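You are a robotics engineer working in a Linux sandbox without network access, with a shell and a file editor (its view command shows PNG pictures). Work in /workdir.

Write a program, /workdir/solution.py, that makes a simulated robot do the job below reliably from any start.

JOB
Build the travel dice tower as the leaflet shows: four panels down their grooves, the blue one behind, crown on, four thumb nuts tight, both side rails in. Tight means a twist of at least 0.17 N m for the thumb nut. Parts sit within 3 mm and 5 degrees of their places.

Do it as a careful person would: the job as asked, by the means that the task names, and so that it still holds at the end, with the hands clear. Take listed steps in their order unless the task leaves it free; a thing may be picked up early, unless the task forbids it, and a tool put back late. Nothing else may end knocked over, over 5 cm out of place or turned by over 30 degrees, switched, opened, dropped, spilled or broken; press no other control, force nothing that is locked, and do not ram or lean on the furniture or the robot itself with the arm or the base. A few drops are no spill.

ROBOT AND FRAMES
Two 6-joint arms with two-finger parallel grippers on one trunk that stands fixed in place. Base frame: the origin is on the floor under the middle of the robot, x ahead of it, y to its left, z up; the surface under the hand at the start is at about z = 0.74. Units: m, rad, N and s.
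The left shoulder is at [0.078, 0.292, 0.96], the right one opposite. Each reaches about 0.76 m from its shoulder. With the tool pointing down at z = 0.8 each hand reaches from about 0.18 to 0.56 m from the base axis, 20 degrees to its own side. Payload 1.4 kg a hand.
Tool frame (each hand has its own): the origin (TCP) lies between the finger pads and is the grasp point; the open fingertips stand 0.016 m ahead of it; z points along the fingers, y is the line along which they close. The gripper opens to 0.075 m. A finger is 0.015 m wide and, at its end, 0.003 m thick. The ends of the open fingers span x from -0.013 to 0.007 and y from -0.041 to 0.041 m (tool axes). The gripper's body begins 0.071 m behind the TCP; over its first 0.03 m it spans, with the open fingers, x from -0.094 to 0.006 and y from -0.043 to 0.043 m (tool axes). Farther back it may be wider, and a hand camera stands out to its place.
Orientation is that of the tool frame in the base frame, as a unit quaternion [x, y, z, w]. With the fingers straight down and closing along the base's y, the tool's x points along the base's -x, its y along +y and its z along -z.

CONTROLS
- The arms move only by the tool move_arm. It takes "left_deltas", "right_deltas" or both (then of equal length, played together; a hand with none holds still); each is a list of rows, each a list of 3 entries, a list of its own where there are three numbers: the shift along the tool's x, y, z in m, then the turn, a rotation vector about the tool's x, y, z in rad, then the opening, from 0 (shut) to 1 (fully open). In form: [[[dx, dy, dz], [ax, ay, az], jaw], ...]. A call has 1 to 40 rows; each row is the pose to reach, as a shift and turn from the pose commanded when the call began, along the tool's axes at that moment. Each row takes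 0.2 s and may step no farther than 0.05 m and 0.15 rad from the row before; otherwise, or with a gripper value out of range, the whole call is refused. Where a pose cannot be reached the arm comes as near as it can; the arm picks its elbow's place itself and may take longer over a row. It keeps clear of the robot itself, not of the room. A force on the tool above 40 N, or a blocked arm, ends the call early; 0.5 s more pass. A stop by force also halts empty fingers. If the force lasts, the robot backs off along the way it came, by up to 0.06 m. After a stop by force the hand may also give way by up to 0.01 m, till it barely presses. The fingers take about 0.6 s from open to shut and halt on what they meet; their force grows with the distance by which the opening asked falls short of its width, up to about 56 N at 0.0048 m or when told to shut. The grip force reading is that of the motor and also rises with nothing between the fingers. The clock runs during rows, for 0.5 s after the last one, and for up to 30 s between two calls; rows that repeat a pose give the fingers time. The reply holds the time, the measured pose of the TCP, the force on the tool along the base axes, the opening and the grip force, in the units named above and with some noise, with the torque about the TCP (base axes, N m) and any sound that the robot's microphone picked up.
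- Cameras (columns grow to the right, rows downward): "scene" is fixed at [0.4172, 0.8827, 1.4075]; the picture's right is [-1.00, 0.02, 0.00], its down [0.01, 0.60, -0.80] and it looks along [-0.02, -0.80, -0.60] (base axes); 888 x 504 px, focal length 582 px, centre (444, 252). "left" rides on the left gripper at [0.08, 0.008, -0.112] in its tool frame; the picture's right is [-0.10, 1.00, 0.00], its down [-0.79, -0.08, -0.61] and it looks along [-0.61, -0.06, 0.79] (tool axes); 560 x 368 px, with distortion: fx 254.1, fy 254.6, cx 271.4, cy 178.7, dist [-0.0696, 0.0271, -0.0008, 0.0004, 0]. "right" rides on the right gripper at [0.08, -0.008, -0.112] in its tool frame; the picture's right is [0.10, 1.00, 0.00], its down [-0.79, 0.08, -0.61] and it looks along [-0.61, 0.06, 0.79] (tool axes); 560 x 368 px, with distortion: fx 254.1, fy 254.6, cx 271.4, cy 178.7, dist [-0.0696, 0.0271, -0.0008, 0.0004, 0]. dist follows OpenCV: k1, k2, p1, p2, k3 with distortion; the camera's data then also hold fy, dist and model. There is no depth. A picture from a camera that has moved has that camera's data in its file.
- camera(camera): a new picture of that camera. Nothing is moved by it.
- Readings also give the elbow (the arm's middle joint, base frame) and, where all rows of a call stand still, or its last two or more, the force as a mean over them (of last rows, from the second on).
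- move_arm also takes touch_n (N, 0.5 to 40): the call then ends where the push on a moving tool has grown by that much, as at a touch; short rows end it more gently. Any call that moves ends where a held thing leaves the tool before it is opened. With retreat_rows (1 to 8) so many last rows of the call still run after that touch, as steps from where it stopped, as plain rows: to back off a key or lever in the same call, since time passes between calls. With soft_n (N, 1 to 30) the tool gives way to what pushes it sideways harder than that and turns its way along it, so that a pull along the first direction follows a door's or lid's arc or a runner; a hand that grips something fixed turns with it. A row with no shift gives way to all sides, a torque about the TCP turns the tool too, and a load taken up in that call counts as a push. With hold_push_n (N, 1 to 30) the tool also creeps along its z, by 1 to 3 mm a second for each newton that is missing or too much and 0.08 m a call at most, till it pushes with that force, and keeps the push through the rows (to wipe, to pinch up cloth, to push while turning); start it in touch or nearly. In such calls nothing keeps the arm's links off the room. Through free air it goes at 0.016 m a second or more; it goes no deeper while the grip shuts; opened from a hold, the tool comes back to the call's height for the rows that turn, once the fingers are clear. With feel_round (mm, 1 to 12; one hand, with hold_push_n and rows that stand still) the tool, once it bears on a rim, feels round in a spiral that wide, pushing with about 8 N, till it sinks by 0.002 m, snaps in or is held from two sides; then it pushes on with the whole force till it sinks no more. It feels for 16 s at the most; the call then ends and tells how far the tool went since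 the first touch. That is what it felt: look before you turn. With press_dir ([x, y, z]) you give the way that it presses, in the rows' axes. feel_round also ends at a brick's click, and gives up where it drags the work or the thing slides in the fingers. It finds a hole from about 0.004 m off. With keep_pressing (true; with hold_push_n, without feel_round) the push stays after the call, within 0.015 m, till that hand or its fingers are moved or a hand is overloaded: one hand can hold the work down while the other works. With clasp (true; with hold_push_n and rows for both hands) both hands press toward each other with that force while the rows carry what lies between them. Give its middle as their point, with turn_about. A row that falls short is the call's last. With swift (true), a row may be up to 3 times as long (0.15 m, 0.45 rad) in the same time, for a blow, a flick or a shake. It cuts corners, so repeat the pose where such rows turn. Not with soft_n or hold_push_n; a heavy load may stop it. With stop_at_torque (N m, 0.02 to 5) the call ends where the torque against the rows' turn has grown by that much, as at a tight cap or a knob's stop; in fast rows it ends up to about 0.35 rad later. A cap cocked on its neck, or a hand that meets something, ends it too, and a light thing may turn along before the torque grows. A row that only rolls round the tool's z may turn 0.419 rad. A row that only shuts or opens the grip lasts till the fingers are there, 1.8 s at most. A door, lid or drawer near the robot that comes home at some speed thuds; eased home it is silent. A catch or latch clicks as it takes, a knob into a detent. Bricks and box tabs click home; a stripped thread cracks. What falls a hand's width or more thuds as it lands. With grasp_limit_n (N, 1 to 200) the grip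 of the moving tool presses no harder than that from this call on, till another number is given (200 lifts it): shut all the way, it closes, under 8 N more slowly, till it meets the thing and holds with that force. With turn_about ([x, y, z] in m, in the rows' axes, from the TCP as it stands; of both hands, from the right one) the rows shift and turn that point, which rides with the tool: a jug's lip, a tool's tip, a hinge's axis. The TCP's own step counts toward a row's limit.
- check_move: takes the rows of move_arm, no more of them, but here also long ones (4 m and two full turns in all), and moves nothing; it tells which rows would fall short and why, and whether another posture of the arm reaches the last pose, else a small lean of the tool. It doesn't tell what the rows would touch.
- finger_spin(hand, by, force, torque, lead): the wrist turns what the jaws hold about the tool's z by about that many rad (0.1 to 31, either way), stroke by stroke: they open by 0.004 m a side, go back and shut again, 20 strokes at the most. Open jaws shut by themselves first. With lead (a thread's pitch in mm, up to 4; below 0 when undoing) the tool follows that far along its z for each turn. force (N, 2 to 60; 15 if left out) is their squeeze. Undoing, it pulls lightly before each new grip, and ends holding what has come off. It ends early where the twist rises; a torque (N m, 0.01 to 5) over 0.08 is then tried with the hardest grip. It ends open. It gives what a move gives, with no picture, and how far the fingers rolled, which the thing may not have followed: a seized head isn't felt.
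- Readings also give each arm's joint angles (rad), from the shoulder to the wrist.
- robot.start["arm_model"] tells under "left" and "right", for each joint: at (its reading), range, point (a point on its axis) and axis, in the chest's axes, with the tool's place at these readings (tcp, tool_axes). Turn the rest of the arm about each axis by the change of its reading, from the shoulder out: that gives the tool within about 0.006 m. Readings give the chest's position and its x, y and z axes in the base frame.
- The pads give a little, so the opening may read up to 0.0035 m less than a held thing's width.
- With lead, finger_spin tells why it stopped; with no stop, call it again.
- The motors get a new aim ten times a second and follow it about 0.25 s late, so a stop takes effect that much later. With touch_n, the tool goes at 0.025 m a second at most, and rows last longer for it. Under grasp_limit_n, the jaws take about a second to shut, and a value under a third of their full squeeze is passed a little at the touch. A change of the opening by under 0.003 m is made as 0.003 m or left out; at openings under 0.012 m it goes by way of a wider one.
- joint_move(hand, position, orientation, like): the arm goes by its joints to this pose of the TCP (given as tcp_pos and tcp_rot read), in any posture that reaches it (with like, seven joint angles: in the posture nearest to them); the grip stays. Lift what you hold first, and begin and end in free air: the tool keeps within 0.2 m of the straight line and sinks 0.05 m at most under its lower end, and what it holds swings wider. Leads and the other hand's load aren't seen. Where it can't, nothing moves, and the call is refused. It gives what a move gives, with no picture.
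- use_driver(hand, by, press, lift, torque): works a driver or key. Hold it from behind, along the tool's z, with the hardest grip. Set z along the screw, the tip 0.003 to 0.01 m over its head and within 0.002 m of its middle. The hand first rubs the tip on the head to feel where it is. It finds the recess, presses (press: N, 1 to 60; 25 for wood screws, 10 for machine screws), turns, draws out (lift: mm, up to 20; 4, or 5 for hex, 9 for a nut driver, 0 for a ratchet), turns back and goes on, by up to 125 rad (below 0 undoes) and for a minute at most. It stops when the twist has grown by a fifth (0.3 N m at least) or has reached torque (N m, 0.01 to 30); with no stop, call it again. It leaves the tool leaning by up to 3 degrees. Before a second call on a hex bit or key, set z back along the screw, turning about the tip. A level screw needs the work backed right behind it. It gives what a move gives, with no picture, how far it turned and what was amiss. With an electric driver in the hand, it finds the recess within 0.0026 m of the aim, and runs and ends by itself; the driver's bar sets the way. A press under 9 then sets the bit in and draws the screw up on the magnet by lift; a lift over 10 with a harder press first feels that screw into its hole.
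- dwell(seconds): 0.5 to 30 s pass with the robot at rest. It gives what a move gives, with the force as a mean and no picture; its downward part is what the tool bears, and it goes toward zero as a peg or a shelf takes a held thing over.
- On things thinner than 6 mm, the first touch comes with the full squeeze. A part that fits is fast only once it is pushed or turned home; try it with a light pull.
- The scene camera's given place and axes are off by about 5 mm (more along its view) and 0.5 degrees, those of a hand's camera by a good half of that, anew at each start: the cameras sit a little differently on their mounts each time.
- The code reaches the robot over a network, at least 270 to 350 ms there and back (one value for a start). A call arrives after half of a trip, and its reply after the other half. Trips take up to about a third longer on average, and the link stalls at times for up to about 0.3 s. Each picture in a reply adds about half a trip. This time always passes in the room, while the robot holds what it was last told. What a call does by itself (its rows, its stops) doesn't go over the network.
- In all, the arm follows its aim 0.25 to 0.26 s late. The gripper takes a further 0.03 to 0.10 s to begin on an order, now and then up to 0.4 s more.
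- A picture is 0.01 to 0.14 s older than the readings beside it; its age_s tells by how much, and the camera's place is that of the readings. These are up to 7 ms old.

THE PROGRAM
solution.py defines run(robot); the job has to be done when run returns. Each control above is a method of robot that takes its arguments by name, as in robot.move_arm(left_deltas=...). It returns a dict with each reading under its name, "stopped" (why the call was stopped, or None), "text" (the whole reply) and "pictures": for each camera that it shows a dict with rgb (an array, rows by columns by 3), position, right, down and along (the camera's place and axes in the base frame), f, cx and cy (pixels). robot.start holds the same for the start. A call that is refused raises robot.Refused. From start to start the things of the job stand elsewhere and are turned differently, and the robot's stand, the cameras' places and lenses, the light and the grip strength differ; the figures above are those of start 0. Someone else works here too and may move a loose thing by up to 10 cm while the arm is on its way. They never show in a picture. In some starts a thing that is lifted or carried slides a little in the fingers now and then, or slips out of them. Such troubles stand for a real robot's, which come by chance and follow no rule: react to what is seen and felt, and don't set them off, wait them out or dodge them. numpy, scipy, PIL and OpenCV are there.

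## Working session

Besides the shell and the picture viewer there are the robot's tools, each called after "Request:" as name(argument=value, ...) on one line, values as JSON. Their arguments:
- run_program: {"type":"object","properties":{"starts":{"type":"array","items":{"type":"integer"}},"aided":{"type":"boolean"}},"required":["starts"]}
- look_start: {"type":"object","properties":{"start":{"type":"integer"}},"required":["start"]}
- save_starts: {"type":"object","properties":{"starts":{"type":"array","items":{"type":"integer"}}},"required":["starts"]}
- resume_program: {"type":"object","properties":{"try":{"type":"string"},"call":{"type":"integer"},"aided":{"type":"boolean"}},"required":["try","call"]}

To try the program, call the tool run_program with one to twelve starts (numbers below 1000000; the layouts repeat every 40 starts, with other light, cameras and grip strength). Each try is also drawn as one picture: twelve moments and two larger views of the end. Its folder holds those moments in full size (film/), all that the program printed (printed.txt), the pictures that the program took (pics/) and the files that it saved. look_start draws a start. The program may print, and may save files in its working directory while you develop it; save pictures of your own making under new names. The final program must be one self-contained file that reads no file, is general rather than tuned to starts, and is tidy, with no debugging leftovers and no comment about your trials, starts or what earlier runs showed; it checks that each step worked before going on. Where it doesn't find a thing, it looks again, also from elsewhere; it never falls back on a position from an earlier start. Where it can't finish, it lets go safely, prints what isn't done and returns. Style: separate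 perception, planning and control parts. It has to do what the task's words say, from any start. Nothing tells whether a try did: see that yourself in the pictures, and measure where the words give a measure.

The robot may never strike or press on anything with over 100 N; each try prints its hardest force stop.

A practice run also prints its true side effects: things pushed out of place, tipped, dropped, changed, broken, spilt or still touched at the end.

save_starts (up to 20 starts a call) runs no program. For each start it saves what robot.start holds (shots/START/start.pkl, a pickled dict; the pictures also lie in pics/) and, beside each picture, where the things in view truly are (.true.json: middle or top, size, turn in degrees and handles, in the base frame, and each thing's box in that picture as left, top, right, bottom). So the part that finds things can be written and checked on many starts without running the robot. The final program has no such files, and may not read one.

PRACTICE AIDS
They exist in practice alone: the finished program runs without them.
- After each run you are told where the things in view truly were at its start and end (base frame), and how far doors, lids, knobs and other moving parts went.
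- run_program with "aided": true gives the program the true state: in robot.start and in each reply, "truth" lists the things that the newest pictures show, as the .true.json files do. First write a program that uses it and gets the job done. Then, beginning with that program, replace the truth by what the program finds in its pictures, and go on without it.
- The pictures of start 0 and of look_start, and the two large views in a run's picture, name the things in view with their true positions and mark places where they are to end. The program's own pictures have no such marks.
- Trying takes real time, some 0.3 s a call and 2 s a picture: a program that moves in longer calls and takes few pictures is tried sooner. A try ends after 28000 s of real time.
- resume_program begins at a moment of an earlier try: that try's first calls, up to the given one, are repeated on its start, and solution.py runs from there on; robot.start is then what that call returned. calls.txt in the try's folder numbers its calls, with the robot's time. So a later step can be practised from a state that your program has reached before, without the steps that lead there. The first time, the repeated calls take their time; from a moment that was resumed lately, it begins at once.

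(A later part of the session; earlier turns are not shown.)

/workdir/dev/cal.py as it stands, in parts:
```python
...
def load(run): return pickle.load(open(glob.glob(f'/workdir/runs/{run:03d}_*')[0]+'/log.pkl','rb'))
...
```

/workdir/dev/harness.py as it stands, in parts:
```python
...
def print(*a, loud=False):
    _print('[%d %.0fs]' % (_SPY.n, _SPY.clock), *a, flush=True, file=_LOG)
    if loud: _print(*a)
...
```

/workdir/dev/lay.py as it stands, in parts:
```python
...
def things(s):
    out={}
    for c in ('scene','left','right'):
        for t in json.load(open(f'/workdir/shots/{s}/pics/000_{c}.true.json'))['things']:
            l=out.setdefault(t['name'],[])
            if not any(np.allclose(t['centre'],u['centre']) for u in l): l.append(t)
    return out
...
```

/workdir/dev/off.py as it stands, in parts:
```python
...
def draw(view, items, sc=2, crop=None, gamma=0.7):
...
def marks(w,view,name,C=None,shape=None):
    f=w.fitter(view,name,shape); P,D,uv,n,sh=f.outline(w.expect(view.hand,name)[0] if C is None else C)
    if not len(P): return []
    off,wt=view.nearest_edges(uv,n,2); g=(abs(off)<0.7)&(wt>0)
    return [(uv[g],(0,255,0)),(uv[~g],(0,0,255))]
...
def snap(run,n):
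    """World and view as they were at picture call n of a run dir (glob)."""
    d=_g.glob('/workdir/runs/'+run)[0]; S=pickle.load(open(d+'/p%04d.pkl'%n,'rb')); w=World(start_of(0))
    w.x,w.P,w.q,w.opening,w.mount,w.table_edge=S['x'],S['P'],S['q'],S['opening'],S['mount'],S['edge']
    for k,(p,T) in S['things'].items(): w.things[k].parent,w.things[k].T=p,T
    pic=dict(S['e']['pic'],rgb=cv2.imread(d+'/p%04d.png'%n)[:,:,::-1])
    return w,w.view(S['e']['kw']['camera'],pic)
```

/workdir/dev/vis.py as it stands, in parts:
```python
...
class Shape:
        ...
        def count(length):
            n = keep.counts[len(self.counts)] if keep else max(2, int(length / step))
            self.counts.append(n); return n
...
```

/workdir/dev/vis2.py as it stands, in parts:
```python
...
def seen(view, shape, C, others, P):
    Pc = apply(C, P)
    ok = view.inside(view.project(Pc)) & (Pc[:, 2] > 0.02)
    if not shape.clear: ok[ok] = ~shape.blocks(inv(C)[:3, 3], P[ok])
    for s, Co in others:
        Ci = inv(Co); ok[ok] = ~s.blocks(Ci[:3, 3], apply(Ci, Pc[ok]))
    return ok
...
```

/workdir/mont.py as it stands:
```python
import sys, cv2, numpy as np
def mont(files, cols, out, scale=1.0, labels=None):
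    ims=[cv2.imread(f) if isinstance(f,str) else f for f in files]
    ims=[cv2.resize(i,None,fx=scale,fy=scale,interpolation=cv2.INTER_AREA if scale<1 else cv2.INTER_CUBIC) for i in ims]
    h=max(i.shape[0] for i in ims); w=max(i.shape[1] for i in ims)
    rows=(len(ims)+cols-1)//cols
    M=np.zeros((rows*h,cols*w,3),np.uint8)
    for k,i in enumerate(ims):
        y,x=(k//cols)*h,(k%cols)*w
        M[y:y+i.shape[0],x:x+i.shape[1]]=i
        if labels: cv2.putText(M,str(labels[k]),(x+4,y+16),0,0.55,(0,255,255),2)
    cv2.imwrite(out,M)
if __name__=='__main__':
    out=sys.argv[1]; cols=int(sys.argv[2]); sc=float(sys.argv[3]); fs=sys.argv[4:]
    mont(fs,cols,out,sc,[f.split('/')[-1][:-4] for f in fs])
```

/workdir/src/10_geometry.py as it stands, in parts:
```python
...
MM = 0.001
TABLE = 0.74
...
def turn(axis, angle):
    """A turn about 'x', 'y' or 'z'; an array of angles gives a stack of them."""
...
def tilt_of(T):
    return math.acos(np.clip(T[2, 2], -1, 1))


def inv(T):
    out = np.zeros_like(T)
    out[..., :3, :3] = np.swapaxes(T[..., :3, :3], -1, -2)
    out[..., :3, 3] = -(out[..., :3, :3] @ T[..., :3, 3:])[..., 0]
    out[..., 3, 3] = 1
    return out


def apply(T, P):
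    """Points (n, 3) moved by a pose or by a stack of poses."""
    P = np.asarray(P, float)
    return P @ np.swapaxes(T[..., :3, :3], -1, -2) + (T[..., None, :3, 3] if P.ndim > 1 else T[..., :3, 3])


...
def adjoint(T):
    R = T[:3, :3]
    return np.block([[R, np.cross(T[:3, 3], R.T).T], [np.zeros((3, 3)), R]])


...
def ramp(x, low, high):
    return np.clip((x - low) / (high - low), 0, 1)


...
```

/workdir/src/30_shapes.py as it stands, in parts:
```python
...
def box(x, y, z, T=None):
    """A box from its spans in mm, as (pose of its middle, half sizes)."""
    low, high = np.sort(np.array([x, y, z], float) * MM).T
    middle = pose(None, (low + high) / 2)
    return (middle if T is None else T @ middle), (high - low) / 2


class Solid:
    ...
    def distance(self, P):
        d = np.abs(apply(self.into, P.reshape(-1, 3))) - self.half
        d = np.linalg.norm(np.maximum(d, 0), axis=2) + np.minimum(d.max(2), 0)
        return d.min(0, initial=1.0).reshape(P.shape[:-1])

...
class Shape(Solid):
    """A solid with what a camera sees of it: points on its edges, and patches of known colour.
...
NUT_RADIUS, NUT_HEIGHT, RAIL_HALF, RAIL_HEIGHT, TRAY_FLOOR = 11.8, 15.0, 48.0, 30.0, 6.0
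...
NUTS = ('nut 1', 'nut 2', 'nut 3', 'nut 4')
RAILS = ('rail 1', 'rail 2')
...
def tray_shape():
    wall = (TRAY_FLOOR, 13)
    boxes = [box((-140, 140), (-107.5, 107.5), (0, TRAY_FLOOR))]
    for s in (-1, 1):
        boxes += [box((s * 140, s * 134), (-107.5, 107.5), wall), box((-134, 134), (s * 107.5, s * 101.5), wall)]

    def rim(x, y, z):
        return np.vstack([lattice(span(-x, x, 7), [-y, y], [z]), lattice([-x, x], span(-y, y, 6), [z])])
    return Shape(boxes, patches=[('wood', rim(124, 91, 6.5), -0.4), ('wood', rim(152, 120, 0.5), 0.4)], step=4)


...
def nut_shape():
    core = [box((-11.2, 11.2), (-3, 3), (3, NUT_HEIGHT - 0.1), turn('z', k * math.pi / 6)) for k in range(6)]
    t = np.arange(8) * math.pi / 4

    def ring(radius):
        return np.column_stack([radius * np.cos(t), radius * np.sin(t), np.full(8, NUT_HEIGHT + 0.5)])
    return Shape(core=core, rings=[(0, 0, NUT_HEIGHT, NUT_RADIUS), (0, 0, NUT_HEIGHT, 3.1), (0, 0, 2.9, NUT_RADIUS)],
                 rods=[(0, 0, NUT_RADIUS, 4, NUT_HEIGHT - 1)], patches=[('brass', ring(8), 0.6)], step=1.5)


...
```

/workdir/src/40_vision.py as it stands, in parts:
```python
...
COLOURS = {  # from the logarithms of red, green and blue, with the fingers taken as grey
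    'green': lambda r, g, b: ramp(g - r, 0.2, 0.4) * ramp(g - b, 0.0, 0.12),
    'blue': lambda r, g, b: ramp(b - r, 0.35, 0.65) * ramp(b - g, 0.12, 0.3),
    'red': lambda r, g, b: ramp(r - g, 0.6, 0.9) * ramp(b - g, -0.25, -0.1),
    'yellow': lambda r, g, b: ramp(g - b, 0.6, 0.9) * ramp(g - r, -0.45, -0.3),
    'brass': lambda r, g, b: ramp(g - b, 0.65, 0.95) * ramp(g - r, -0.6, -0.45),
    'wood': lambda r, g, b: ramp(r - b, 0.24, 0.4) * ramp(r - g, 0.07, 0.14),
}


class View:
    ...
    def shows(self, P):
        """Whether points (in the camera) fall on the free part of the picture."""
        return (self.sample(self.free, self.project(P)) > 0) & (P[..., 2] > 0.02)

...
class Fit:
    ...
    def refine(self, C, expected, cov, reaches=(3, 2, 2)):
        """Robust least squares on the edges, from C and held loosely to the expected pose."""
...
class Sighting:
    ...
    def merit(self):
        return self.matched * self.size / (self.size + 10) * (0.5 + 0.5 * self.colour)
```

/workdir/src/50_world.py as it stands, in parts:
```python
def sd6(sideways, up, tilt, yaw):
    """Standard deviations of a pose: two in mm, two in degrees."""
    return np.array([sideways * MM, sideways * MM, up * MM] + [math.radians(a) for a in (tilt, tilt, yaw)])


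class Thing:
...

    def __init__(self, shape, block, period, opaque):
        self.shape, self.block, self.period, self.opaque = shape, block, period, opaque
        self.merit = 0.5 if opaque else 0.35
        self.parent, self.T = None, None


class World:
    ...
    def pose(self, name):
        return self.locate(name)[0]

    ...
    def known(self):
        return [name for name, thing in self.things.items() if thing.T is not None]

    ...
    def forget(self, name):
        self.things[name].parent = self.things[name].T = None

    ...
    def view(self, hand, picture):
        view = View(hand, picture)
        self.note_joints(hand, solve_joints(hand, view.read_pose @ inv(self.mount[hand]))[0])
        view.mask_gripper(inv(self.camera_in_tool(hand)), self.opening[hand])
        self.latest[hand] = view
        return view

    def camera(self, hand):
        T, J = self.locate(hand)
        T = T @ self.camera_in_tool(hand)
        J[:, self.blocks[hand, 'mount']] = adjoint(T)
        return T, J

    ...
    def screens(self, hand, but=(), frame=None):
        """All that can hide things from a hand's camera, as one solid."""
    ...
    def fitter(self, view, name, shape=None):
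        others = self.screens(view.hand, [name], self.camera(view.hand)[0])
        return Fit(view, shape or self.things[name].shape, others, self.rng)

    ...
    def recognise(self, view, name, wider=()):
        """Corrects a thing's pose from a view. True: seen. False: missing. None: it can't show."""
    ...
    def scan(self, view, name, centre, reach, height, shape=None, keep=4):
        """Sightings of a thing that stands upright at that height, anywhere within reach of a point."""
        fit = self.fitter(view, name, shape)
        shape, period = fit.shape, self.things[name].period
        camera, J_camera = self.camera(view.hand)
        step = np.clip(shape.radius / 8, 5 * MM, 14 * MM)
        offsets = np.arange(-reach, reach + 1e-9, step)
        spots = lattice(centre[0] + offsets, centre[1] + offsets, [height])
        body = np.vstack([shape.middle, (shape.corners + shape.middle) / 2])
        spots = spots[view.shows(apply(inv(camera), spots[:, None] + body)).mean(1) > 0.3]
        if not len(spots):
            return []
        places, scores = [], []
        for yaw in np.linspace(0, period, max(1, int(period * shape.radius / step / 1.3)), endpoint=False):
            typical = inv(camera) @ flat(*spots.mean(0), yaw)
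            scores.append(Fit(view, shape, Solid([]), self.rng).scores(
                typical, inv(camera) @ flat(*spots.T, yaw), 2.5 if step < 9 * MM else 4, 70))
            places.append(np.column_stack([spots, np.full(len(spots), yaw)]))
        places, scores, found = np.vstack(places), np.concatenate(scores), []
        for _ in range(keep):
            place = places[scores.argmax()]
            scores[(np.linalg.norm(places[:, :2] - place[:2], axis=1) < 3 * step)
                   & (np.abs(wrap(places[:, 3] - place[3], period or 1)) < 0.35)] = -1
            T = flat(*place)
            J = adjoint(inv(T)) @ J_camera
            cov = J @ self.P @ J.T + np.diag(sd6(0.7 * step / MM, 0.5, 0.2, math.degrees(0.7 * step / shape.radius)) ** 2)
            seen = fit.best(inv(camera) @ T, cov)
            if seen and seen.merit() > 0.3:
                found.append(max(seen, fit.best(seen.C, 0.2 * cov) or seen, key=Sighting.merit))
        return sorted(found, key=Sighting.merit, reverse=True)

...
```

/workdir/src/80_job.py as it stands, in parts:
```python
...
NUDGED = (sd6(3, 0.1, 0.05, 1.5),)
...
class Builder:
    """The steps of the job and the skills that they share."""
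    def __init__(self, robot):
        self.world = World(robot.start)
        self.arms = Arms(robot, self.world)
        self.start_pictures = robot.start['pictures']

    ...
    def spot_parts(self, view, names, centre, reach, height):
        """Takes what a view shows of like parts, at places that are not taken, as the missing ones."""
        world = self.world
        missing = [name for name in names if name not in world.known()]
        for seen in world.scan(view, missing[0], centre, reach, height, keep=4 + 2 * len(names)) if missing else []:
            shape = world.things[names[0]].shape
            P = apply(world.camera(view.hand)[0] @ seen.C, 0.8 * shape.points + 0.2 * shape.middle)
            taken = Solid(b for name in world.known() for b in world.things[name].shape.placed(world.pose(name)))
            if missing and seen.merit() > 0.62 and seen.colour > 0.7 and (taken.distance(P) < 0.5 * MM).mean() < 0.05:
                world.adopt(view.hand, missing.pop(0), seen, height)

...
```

View /workdir/v/m.png

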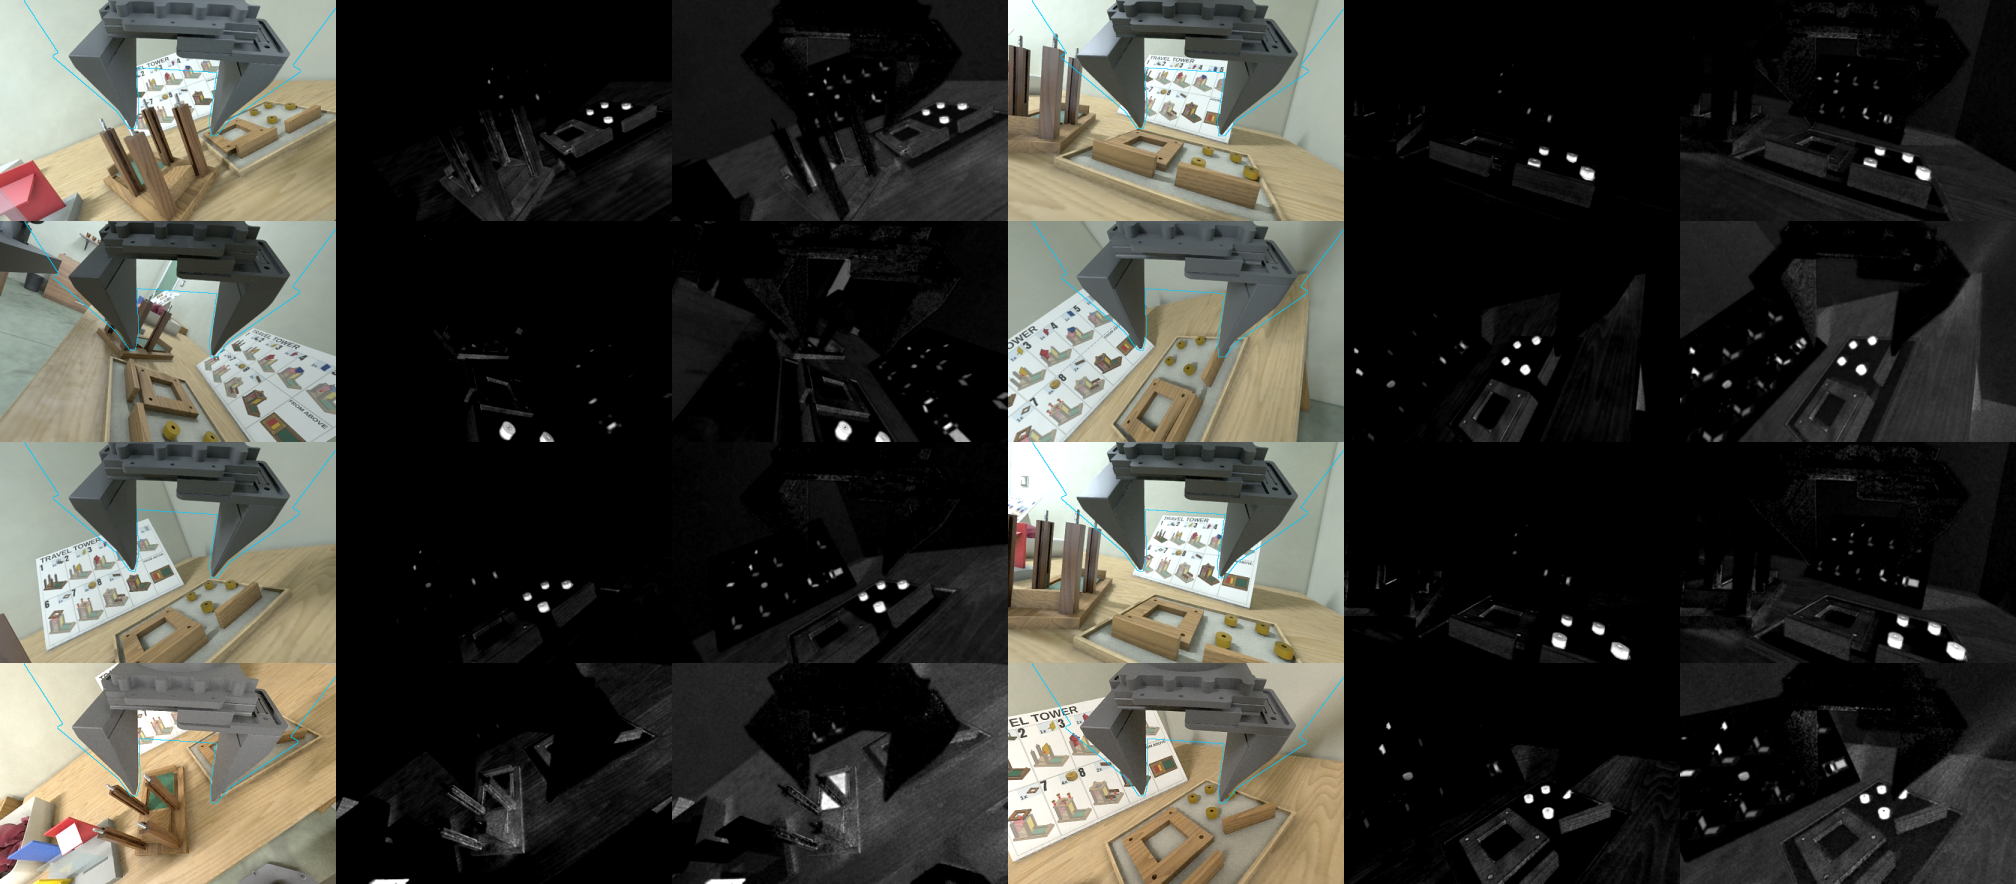

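```bash
cd /workdir && python - <<'E'
import re
def sub(f,a,b):
    s=open(f).read(); assert s.count(a)==1,(f,a,s.count(a)); open(f,'w').write(s.replace(a,b))
sub('src/40_vision.py',"'brass': lambda r, g, b: ramp(g - b, 0.65, 0.95) * ramp(g - r, -0.6, -0.45),","'brass': lambda r, g, b: ramp(1.9 * g - b - 0.9 * r, 0.3, 0.55) * ramp(g - b, 0.45, 0.7) * ramp(r - g, -0.1, 0.05),")
sub('src/30_shapes.py',"""    def ring(radius):
        return np.column_stack([radius * np.cos(t), radius * np.sin(t), np.full(8, NUT_HEIGHT + 0.5)])""","""    def ring(radius, z):
        return np.column_stack([radius * np.cos(t), radius * np.sin(t), np.full(8, z)])""")
sub('src/30_shapes.py',"""patches=[('brass', ring(8), 0.6)], step=1.5)""","""step=1.5,
                 patches=[('brass', np.vstack([ring(7, NUT_HEIGHT + 0.2), ring(11.8, 10)]), 0.6), ('brass', ring(22, 0), -0.2)])""")
sub('src/30_shapes.py',"('wood', rim(124, 91, 6.5), -0.4), ('wood', rim(152, 120, 0.5), 0.4)]","('wood', rim(124, 91, 6.5), -0.4), ('plain', rim(152, 120, 0.5), -0.4)]")
sub('src/40_vision.py',"""    'wood': lambda r, g, b: ramp(r - b, 0.24, 0.4) * ramp(r - g, 0.07, 0.14),
""","""    'wood': lambda r, g, b: ramp(r - b, 0.24, 0.4) * ramp(r - g, 0.07, 0.14),
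    'plain': lambda r, g, b: 1 - COLOURS['wood'](r, g, b),
""")
sub('src/50_world.py',"""    def __init__(self, shape, block, period, opaque):
        self.shape, self.block, self.period, self.opaque = shape, block, period, opaque
        self.merit = 0.5 if opaque else 0.35
""","""    def __init__(self, shape, block, period, opaque):
        self.shape, self.block, self.period, self.opaque = shape, block, period, opaque
        self.merit = 0.35 if not opaque else 0.5 if period else 0.4
""")
sub('src/50_world.py',"""        spots = spots[view.shows(apply(inv(camera), spots[:, None] + body)).mean(1) > 0.3]
""","""        spots = spots[view.shows(apply(inv(camera), spots[:, None] + body)).mean(1) > 0.3]
        spots = spots[self.screens(view.hand, [name]).distance(spots + shape.middle) > 0.5 * shape.extent.min()]
""")
sub('src/50_world.py',"place[:2], axis=1) < 3 * step)","place[:2], axis=1) < max(3 * step, 0.025))")
sub('src/80_job.py',"if missing and seen.merit() > 0.62 and seen.colour > 0.7 and (taken.distance(P) < 0.5 * MM).mean() < 0.05:","good = seen.merit() > (0.45 if names[0] in NUTS else 0.66) and seen.colour > 0.7\n            if missing and good and (taken.distance(P) < 0.5 * MM).mean() < 0.05:")
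E
cat > /tmp/a.py <<'E'
exec(open('/workdir/dev/off.py').read()); from lay import things
for run,s in (('010_start33',33),('010_start0',0),('010_start11',11),('010_start12',12)):
  tr=things(s)
  for f in sorted(_g.glob('/workdir/runs/'+run+'/p[0-9]*.png')):
    n=int(f[-8:-4]); w,v=snap(run,n)
    if v.hand!='right' or n<15 or n>32 or 'tray' not in w.known(): continue
    for k in NUTS+RAILS+('crown',): w.forget(k)
    w.recognise(v,'tray',NUDGED); tray=w.pose('tray'); b=Builder.__new__(Builder); b.world=w; txt=''
    for names,key in ((('crown',),'square crown'),(NUTS,'thumb nut'),(RAILS,'side rail')):
        F=w.scan(v,names[0],tray[:2,3],.15,TABLE+.006,keep=4+2*len(names))
        txt+=' | '+' '.join('%.2f/%.1f:%d'%(x.merit(),x.colour,1000*min(np.linalg.norm((w.camera('right')[0]@x.C)[:2,3]-t['centre'][:2]) for t in tr[key])) for x in F[:len(names)+2])
        b.spot_parts(v,names,tray[:2,3],.15,TABLE+.006)
    print(s,n,txt,[k for k in w.known() if k in NUTS+RAILS+('crown',)].__len__())
E
python /tmp/a.py
```

```text
33 16  | 0.81/1.0:8 0.57/0.9:154 0.55/0.8:110 | 0.56/0.7:12 0.55/0.7:12 0.53/0.7:10 0.51/0.7:10 0.47/0.6:10 0.46/0.6:11 | 0.82/0.9:10 0.71/1.0:8 0.54/0.8:184 0.53/0.8:134 3
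33 18  | 0.70/1.0:9 0.63/0.8:84 0.62/0.8:85 | 0.57/0.7:13 0.55/0.7:12 0.42/0.3:9 0.39/0.3:13 0.39/0.3:15 0.38/0.2:12 | 0.84/0.9:10 0.82/0.9:10 0.79/1.0:7 0.56/0.9:85 2
33 20  | 0.89/1.0:10 0.43/0.6:65 0.35/0.8:113 | 0.62/0.8:9 0.60/0.8:11 0.60/0.8:12 | 0.83/1.0:8 0.83/1.0:7 0.58/0.7:127 0.56/0.9:88 4
33 22  | 0.93/1.0:10 0.48/0.8:128 0.47/0.8:128 | 0.50/0.9:13 0.48/0.8:13 0.47/0.8:13 0.45/0.8:13 0.44/0.8:11 0.42/0.8:12 | 0.47/0.6:134 0.47/0.5:127 0.46/0.8:129 0.42/0.6:140 2
33 24  | 0.81/1.0:11 0.39/0.6:132 0.38/0.6:122 | 0.53/0.6:14 0.53/0.5:13 0.51/0.7:11 0.51/0.7:11 0.42/0.4:13 0.42/0.4:13 | 0.74/0.8:105 0.65/0.8:103 0.50/0.4:177 0.49/0.4:176 2
33 26  | 0.78/1.0:9 0.76/1.0:9 0.47/0.6:108 | 0.67/0.9:12 0.65/0.9:13 0.62/0.8:10 0.54/0.8:12 0.53/0.8:13 | 0.65/0.9:101 0.50/0.7:114 0.48/0.4:179 0.46/0.4:178 3
33 28  | 0.84/1.0:10 0.84/1.0:10 0.44/0.7:125 | 0.70/0.9:12 0.61/0.8:9 0.61/0.7:11 0.60/0.8:12 0.59/0.8:12 0.58/0.8:12 | 0.88/1.0:7 0.67/0.6:122 0.62/0.8:121 0.48/1.0:81 4
33 30  | 0.47/0.5:110 0.41/0.6:117 0.40/0.6:173 | 0.55/0.7:11 0.50/0.7:11 0.46/0.3:13 0.45/0.4:13 0.39/0.4:12 0.36/0.3:13 | 0.80/0.9:11 0.52/0.7:102 0.51/0.4:172 0.51/0.4:179 1
33 32  | 0.56/0.8:85 0.51/0.8:40 0.47/0.8:37 | 0.47/0.3:14 0.44/0.2:12 0.40/0.2:13 0.40/0.2:15 0.40/0.1:9 0.35/0.5:21 | 0.86/0.9:9 0.75/1.0:6 0.56/0.9:23 0.56/0.8:99 3
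0 16  | 0.56/1.0:142 0.46/0.8:120 0.43/0.5:33 |  | 0.60/1.0:50 0.54/1.0:47 0.52/0.9:157 0.48/0.7:124 0
0 18  | 0.95/1.0:12 0.46/0.8:95 0.44/0.8:94 | 0.58/0.8:11 0.54/0.8:10 0.53/0.8:11 0.49/0.8:12 0.49/0.8:12 0.48/0.8:12 | 0.80/0.9:9 0.49/0.7:142 0.45/0.7:134 0.45/0.7:134 5
0 20  | 0.93/1.0:11 0.92/1.0:11 0.91/1.0:11 | 0.68/0.8:10 0.67/0.8:10 0.64/0.8:10 0.57/0.6:11 0.56/0.5:11 0.47/0.4:11 | 0.81/1.0:10 0.81/0.8:9 0.72/0.9:74 0.70/0.9:73 4
0 22  | 0.82/0.7:11 0.82/0.7:11 0.47/0.7:146 | 0.72/0.8:10 0.71/0.8:10 0.51/0.7:11 | 0.52/0.8:100 0.47/0.6:107 0.44/0.6:65 0.43/0.8:112 2
0 24  | 0.90/1.0:15 0.54/0.8:87 0.45/0.9:188 | 0.61/0.8:15 0.60/0.9:14 0.60/0.8:16 0.58/0.8:14 0.57/0.8:14 0.56/0.8:15 | 0.83/0.9:12 0.71/0.8:126 0.66/0.6:132 0.65/0.7:138 6
0 26  | 0.94/1.0:10 0.93/1.0:10 0.93/1.0:10 | 0.64/0.8:9 0.64/0.8:9 0.63/0.8:9 0.63/0.7:10 0.59/0.8:9 0.58/0.8:9 | 0.82/0.9:8 0.64/0.7:124 0.61/1.0:8 0.59/0.9:77 7
0 28  | 0.82/0.7:11 0.81/0.7:11 0.81/0.7:11 | 0.73/0.9:11 0.69/0.8:10 0.68/0.8:10 0.66/0.8:10 0.62/0.8:12 | 0.61/0.8:83 0.59/0.8:101 0.58/0.7:88 0.49/0.7:112 4
11 16  | 0.35/0.8:134 | 0.42/1.0:199 0.41/1.0:199 | 0.47/1.0:136 0.45/1.0:135 0
11 18  | 0.90/0.9:13 0.90/0.9:13 0.90/0.9:13 | 0.79/0.8:20 0.79/0.8:20 0.73/0.8:17 0.69/0.8:16 0.62/0.7:17 0.50/0.4:16 | 0.70/0.7:16 0.58/0.8:144 0.52/0.8:144 0.42/0.6:99 5
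11 20  | 0.94/1.0:15 0.90/1.0:15 | 0.49/0.5:17 0.48/0.5:17 | 0.72/0.7:13 0.63/0.5:124 0.60/0.5:115 0.44/0.7:58 1
11 22  | 0.93/1.0:15 0.37/0.9:27 0.36/0.4:141 | 0.61/0.8:19 0.60/0.9:21 0.55/0.8:18 0.52/0.8:20 0.50/0.8:19 | 0.81/0.8:18 0.79/0.8:16 0.51/1.0:96 0.50/0.7:78 7
11 24  | 0.93/0.9:15 0.93/0.9:15 0.93/0.9:15 | 0.71/0.8:20 0.66/0.8:18 0.66/0.9:19 0.61/0.8:18 | 0.50/0.7:123 0.50/0.8:102 0.47/0.6:196 0.44/0.7:127 5
11 30  | 0.32/0.9:146 0.32/0.8:136 |  | 0.56/0.7:229 0.51/0.7:219 0.48/0.7:221 0.47/0.9:203 0
12 16  | 0.38/1.0:61 |  | 0.47/0.6:197 0.47/0.7:200 0.47/0.7:199 0.46/0.7:196 0
12 18  | 0.80/1.0:9 0.80/1.0:9 0.37/0.8:46 | 0.57/0.9:8 0.56/0.9:8 0.54/0.9:8 0.54/0.8:10 0.35/0.8:9 0.34/0.8:9 | 0.77/0.8:10 0.55/0.4:182 0.53/0.8:129 0.51/0.7:124 5
```

```bash
cd /workdir && cat > dev/ed.py <<'E'
def sub(f,a,b):
    f='/workdir/src/'+[x for x in __import__('os').listdir('/workdir/src') if x.startswith(str(f))][0] if isinstance(f,int) else f
    s=open(f).read(); assert s.count(a)==1,(f,a,s.count(a)); open(f,'w').write(s.replace(a,b))
def cut(f,a,b,new):
    """replace from a up to (not including) b"""
    f='/workdir/src/'+[x for x in __import__('os').listdir('/workdir/src') if x.startswith(str(f))][0] if isinstance(f,int) else f
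    s=open(f).read(); assert s.count(a)==1,(f,a,s.count(a)); i=s.index(a); j=len(s) if b is None else s.index(b,i+1); open(f,'w').write(s[:i]+new+s[j:])
E
python - <<'E'
from dev.ed import *
sub(50,"""            J = adjoint(inv(T)) @ J_camera
            cov = J @ self.P @ J.T + np.diag(sd6(0.7 * step / MM, 0.5, 0.2, math.degrees(0.7 * step / shape.radius)) ** 2)
""","""            J = (adjoint(inv(T)) @ J_camera) * np.array([0, 0, 1, 1, 1, 0])[:, None]
            cov = J @ self.P @ J.T + np.diag(sd6(0.7 * step / MM, 0.5, 0.2, math.degrees(0.7 * step / shape.radius)) ** 2)
""")
sub(80,"seen.colour > 0.7","seen.colour > 0.6")
E
python /tmp/a.py
```

```text
33 16  | 0.81/1.0:8 0.57/0.9:154 0.56/0.8:109 | 0.55/0.7:12 0.54/0.6:13 0.52/0.7:10 0.51/0.7:10 0.48/0.6:11 0.46/0.6:10 | 0.83/0.9:10 0.74/1.0:8 0.54/0.8:184 0.50/0.8:113 4
33 18  | 0.70/1.0:9 0.63/0.8:85 0.49/0.8:81 | 0.58/0.7:15 0.54/0.7:12 0.42/0.3:9 0.39/0.2:12 0.39/0.3:13 0.38/0.3:17 | 0.83/0.9:10 0.80/1.0:7 0.54/0.7:20 0.53/0.9:47 3
33 20  | 0.89/1.0:10 0.43/0.6:65 0.35/0.6:143 | 0.63/0.8:9 0.60/0.8:12 | 0.83/1.0:7 0.58/0.7:128 0.54/0.7:127 0.51/0.9:38 4
33 22  | 0.93/1.0:10 0.47/0.8:128 0.44/0.9:134 | 0.49/0.9:13 0.47/0.7:13 0.46/0.8:13 0.45/0.8:11 0.43/0.8:14 0.42/0.8:12 | 0.49/0.6:134 0.44/0.5:129 0.38/0.7:127 0.35/0.6:127 3
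33 24  | 0.81/1.0:10 0.40/0.5:139 0.38/0.6:123 | 0.53/0.5:13 0.52/0.7:12 0.51/0.7:11 0.41/0.4:13 0.39/0.3:15 0.39/0.3:14 | 0.65/0.8:102 0.58/0.7:105 0.56/0.6:114 0.50/0.4:177 2
33 26  | 0.78/1.0:9 0.76/1.0:9 0.47/0.5:110 | 0.67/0.9:12 0.64/0.9:13 0.62/0.8:10 0.61/0.8:10 0.54/0.8:12 0.53/0.8:13 | 0.62/0.9:101 0.61/0.9:101 0.52/0.7:115 0.47/0.4:180 3
33 28  | 0.85/1.0:10 0.83/1.0:10 0.45/0.7:125 | 0.70/0.9:12 0.64/0.7:10 0.60/0.8:10 0.60/0.7:11 0.58/0.8:12 0.58/0.8:13 | 0.88/1.0:8 0.67/0.6:122 0.64/0.8:121 0.56/0.7:125 5
33 30  | 0.41/0.6:118 0.41/0.6:170 0.40/0.6:118 | 0.53/0.7:11 0.44/0.3:13 0.39/0.3:12 0.35/0.3:14 0.33/0.3:15 0.33/0.6:26 | 0.52/0.4:177 0.51/0.4:170 0.51/0.4:196 0.51/0.4:172 1
33 32  | 0.70/1.0:11 0.53/0.8:40 0.45/0.6:101 | 0.44/0.2:13 0.40/0.2:13 0.40/0.1:9 0.34/0.5:21 0.33/0.7:19 0.32/0.7:37 | 0.86/0.9:9 0.76/1.0:9 0.76/1.0:6 0.56/0.9:23 3
0 16  | 0.45/0.5:33 0.45/0.9:91 0.42/0.8:108 |  | 0.65/1.0:58 0.60/1.0:83 0.54/1.0:48 0.53/0.9:98 0
0 18  | 0.95/1.0:12 0.53/0.8:88 0.45/0.8:94 | 0.56/0.8:11 0.54/0.8:10 0.49/0.8:12 0.48/0.8:12 0.48/0.8:13 0.48/0.8:13 | 0.80/0.9:9 0.51/0.6:144 0.45/0.7:134 0.42/0.7:137 5
0 20  | 0.93/1.0:11 0.92/1.0:11 0.92/1.0:11 | 0.67/0.8:10 0.67/0.8:9 0.64/0.8:10 0.56/0.5:11 0.47/0.4:11 0.44/0.4:11 | 0.81/1.0:10 0.71/0.9:74 0.69/0.9:117 0.63/0.9:72 5
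0 22  | 0.82/0.7:11 0.42/0.8:107 0.37/0.8:86 | 0.72/0.8:10 0.70/0.8:10 0.52/0.7:11 | 0.50/0.8:101 0.49/0.6:107 0.45/0.9:91 0.41/0.6:114 2
0 24  | 0.90/1.0:15 0.57/0.8:87 0.42/0.4:108 | 0.60/0.8:14 0.60/0.8:15 0.59/0.8:16 0.58/0.9:14 0.57/0.8:13 0.57/0.8:15 | 0.84/0.9:12 0.71/0.8:126 0.68/0.7:129 0.66/0.6:132 6
0 26  | 0.93/1.0:10 0.93/1.0:10 0.92/1.0:11 | 0.64/0.8:9 0.63/0.7:10 0.61/0.8:9 0.60/0.8:9 0.59/0.8:10 0.56/0.7:11 | 0.85/1.0:9 0.81/0.9:8 0.64/0.7:125 0.59/0.9:77 6
0 28  | 0.81/0.7:11 0.81/0.7:11 0.81/0.7:11 | 0.72/0.9:11 0.68/0.8:10 0.67/0.8:10 0.66/0.8:10 0.63/0.8:11 | 0.60/0.8:101 0.56/0.7:88 0.50/0.9:121 0.47/0.7:94 4
11 16  | 0.31/0.9:160 |  | 0.32/0.9:116 0
11 18  | 0.90/0.9:13 0.90/0.9:13 0.90/0.9:13 | 0.78/0.8:20 0.73/0.8:17 0.70/0.8:18 0.67/0.8:14 0.62/0.7:15 0.61/0.7:17 | 0.70/0.7:16 0.57/0.8:143 0.55/0.8:144 0.48/0.8:141 5
11 20  | 0.90/1.0:15 0.34/0.6:54 | 0.49/0.5:17 0.48/0.5:17 | 0.72/0.7:13 0.63/0.5:124 0.44/0.7:58 0.41/0.7:73 1
11 22  | 0.93/1.0:15 0.42/0.7:22 0.34/0.5:140 | 0.60/0.9:21 0.59/0.9:19 0.54/0.8:17 0.52/0.8:20 0.51/0.8:19 0.51/0.8:18 | 0.81/0.8:18 0.80/0.8:16 0.49/0.7:79 0.49/0.4:195 7
11 24  | 0.93/0.9:15 0.93/0.9:15 0.93/0.9:15 | 0.71/0.8:20 0.67/0.9:19 0.66/0.8:18 0.61/0.8:18 | 0.49/0.8:135 0.48/0.8:102 0.47/0.6:196 0.45/0.6:200 5
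11 30  |  |  | 0.52/0.7:218 0.51/0.7:219 0.49/0.7:219 0.49/0.7:221 0
12 16  | 0.42/1.0:62 |  | 0.47/0.7:199 0.45/0.6:199 0.45/0.7:192 0.41/0.8:156 0
12 18  | 0.80/1.0:9 0.80/1.0:9 0.37/0.8:46 | 0.57/0.9:8 0.55/0.9:8 0.52/0.8:9 0.34/0.8:9 | 0.79/0.8:10 0.55/0.4:182 0.54/0.8:129 0.50/0.5:190 4
```

```bash
cd /workdir && cat > /tmp/b.py <<'E'
exec(open('/workdir/dev/off.py').read()); from lay import things
ims=[]
for run,n in (('010_start33',22),('010_start33',26),('010_start33',18),('010_start12',18)):
    w,v=snap(run,n)
    for k in NUTS+RAILS+('crown',): w.forget(k)
    w.recognise(v,'tray',NUDGED); tray=w.pose('tray')
    F=w.scan(v,'nut 1',tray[:2,3],.15,TABLE+.006,keep=12); it=[]
    for x in F:
        T=w.camera('right')[0]@x.C; print(n,'%.2f m%.2f n%d c%.2f'%(x.merit(),x.matched,x.size,x.colour),T[:3,3]*1000,np.degrees(tilt_of(T)))
        it+=marks(w,v,'nut 1',x.C)
    uv=np.vstack([i[0] for i in it]); c=np.clip(uv.mean(0).astype(int),(70,50),(490,318)); ims.append(draw(v,it,6,(c[0]-70,c[1]-50,c[0]+70,c[1]+50)))
mont(ims,2,'/workdir/v/m.png',1)
E
python /tmp/b.py
```

```text
22 0.50 m0.71 n31 c0.86 [ 539.347 -358.15   745.898] 0.05617269505749878
22 0.47 m0.74 n28 c0.73 [ 596.605 -342.987  744.677] 0.11749743531163488
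22 0.46 m0.68 n28 c0.83 [ 594.521 -341.672  746.026] 0.03316275968337404
22 0.44 m0.62 n38 c0.81 [ 523.437 -272.23   745.758] 0.029157690415801966
22 0.43 m0.63 n28 c0.83 [ 592.851 -340.576  747.225] 0.05257670582811747
22 0.42 m0.60 n31 c0.84 [ 596.924 -285.549  745.776] 0.03729041142212186
26 0.67 m0.81 n60 c0.92 [ 541.189 -358.48   745.499] 0.09236876343791925
26 0.65 m0.80 n61 c0.87 [ 538.73  -357.789  746.68 ] 0.19899570781300577
26 0.62 m0.80 n54 c0.83 [ 525.276 -272.027  745.238] 0.12445767604587243
26 0.54 m0.74 n44 c0.78 [ 595.997 -341.328  745.785] 0.025895306298749247
26 0.53 m0.72 n44 c0.79 [ 592.581 -340.065  747.279] 0.06136485693537414
18 0.57 m0.82 n48 c0.67 [ 535.032 -356.507  747.959] 0.12843529579261667
18 0.54 m0.78 n47 c0.68 [ 540.552 -357.997  745.865] 0.05107078651279982
18 0.42 m0.81 n46 c0.25 [ 526.473 -271.777  744.989] 0.048028717552436026
18 0.39 m0.82 n35 c0.23 [ 596.953 -285.258  746.348] 0.09802384048823008
18 0.38 m0.72 n37 c0.33 [ 592.999 -341.4    746.972] 0.1500707589352537
18 0.59 m0.80 n35 c0.87 [ 492.592 -378.386  745.7  ] 0.0397795110524444
18 0.56 m0.78 n43 c0.77 [ 435.623 -438.38   745.292] 0.10050409283463824
18 0.54 m0.71 n44 c0.88 [ 433.48  -380.169  745.213] 0.07240670244559953
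18 0.52 m0.72 n43 c0.77 [ 433.918 -437.313  746.468] 0.0880891382278209
18 0.37 m0.60 n24 c0.75 [ 495.54  -436.281  746.003] 0.01815838107719631
```

View /workdir/v/m.png

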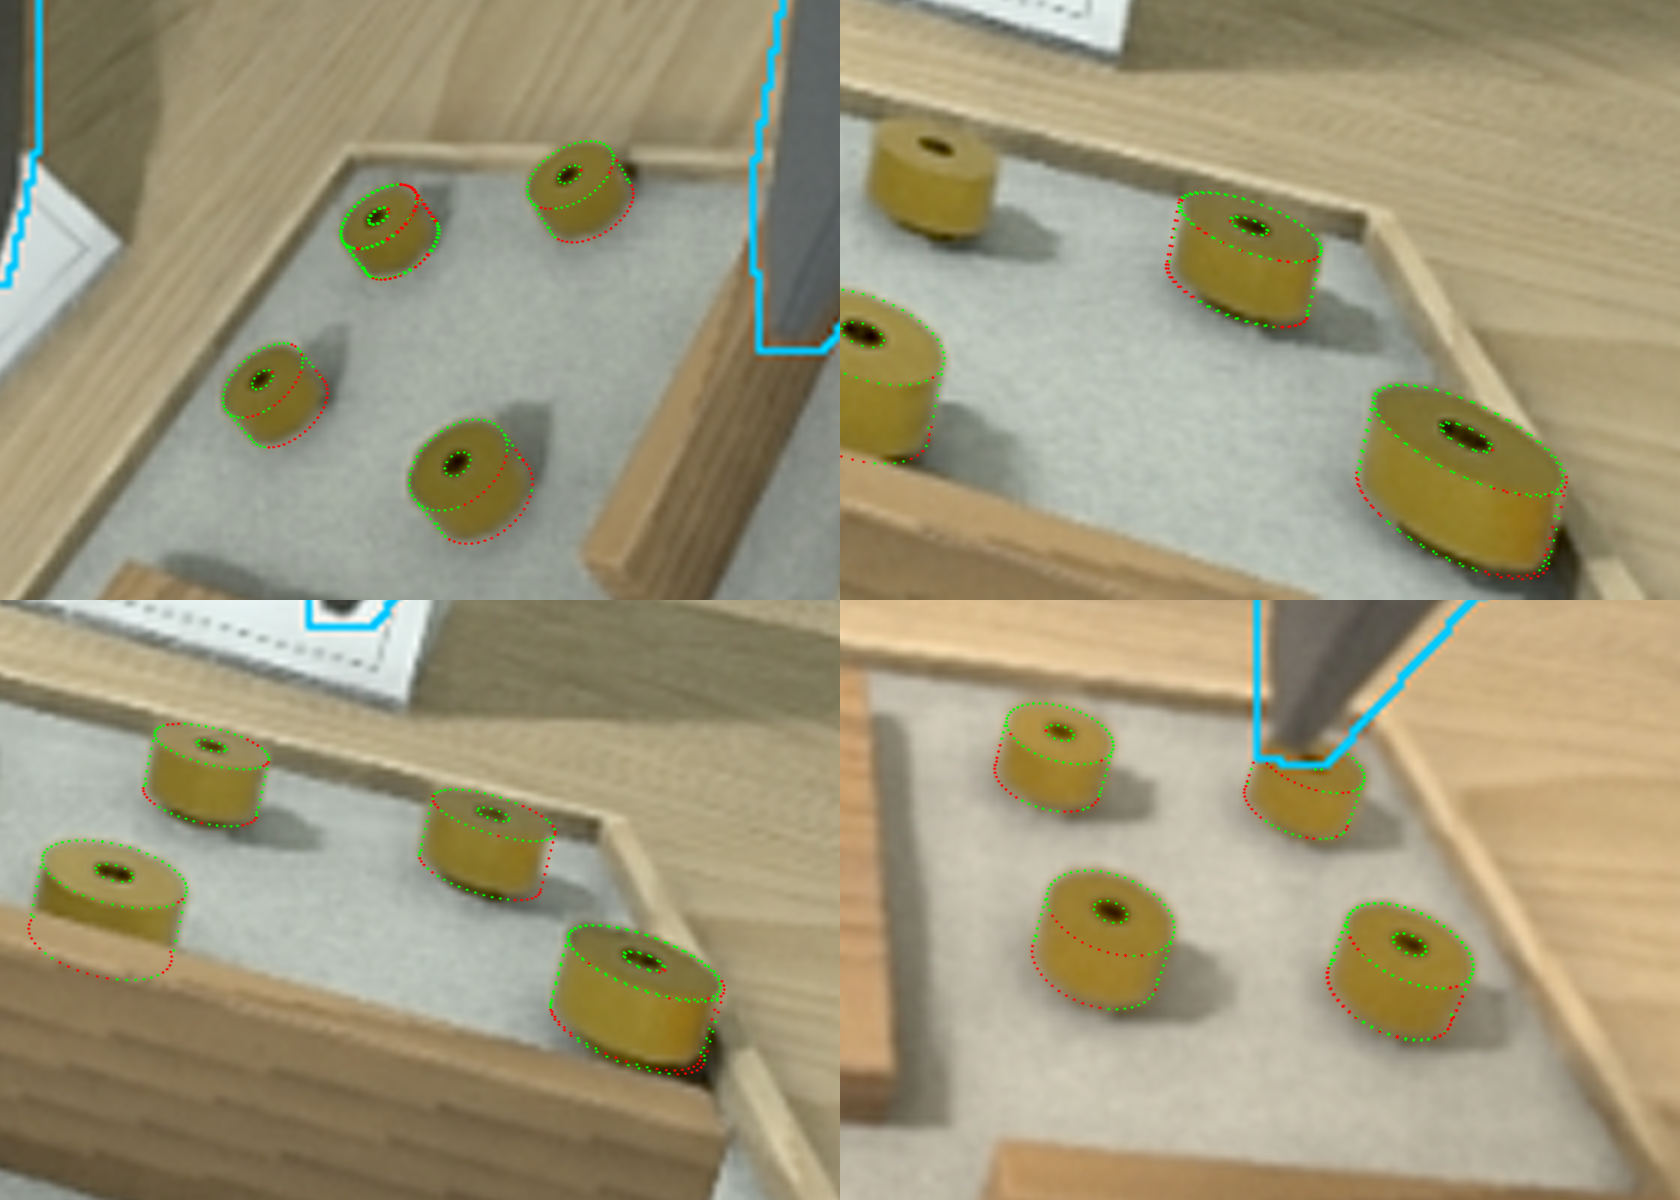

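```bash
cd /workdir && cat > /tmp/b.py <<'E'
exec(open('/workdir/dev/off.py').read()); from lay import things
cases=[]
for run,n in (('010_start33',22),('010_start33',26),('010_start33',28),('010_start33',20),('010_start12',18),('010_start0',22),('010_start0',28),('010_start0',20),('010_start11',24),('010_start11',18)):
    w,v=snap(run,n)
    for k in NUTS+RAILS+('crown',): w.forget(k)
    w.recognise(v,'tray',NUDGED); tray=w.pose('tray')
    F=w.scan(v,'nut 1',tray[:2,3],.15,TABLE+.006,keep=8); P=[]
    for x in F:
        p=(w.camera('right')[0]@x.C)[:2,3]
        if x.colour>.75 and all(np.linalg.norm(p-q)>.02 for q in P): P.append(p); cases.append((w,v,x.C))
print(len(cases))
def shape(z,R,h):
    core = [box((-R+.6, R-.6), (-3, 3), (z+.1, NUT_HEIGHT - 0.1), turn('z', k * math.pi / 6)) for k in range(6)]
    return Shape(core=core, rings=[(0, 0, NUT_HEIGHT, R), (0, 0, NUT_HEIGHT, h), (0, 0, z, R)], rods=[(0, 0, R, z+1, NUT_HEIGHT - 1)], step=1.5)
for z,R,h in [(3,11.8,3.1),(4,11.8,3.1),(4.5,11.8,3.1),(5,11.8,3.1),(6,11.8,3.1),(5,11.5,3.1),(5,12.1,3.1),(4,11.5,3.1),(4.5,11.5,3.1),(4,11.2,3.1),(4.5,11.5,2.8),(4.5,11.5,3.4)]:
    S=shape(z,R,h); m=[];dz=[]
    for w,v,C in cases:
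        x=w.fitter(v,'nut 1',S).refine(C,C,np.diag(sd6(3,.7,.1,1)**2),(3,2,2,2)); m.append(x.matched); dz.append((w.camera('right')[0]@x.C)[2,3]-.746)
    print(z,R,h,'%.3f'%np.mean(m),'dz %.2f'%(1000*np.mean(dz)))
E
python /tmp/b.py; grep -o '"name": "thumb nut"[^}]*' shots/0/pics/000_scene.true.json | head -1;  python -c "
import json;print([t for t in json.load(open('shots/0/pics/000_scene.true.json'))['things'] if t['name'] in('thumb nut','fittings tray')][:2])"
```

```text
29
3 11.8 3.1 0.837 dz -1.25
4 11.8 3.1 0.881 dz -1.05
4.5 11.8 3.1 0.870 dz -0.90
5 11.8 3.1 0.840 dz -0.90
6 11.8 3.1 0.802 dz -0.95
5 11.5 3.1 0.847 dz -0.25
5 12.1 3.1 0.792 dz -1.25
4 11.5 3.1 0.900 dz -0.28
4.5 11.5 3.1 0.876 dz -0.21
4 11.2 3.1 0.852 dz 0.10
4.5 11.5 2.8 0.878 dz -0.17
4.5 11.5 3.4 0.858 dz -0.25
"name": "thumb nut", "centre": [0.526, -0.232, 0.753], "size": [0.024, 0.024, 0.015], "yaw": 72.0, "tilt": 0, "foot_top_z": [0.746, 0.761], "box": [382, 183, 393, 193]
[{'name': 'thumb nut', 'centre': [0.526, -0.232, 0.753], 'size': [0.024, 0.024, 0.015], 'yaw': 72.0, 'tilt': 0, 'foot_top_z': [0.746, 0.761], 'box': [382, 183, 393, 193]}, {'name': 'thumb nut', 'centre': [0.515, -0.279, 0.753], 'size': [0.024, 0.024, 0.015], 'yaw': -95.0, 'tilt': 0, 'foot_top_z': [0.746, 0.761], 'box': [388, 172, 399, 182]}]
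```

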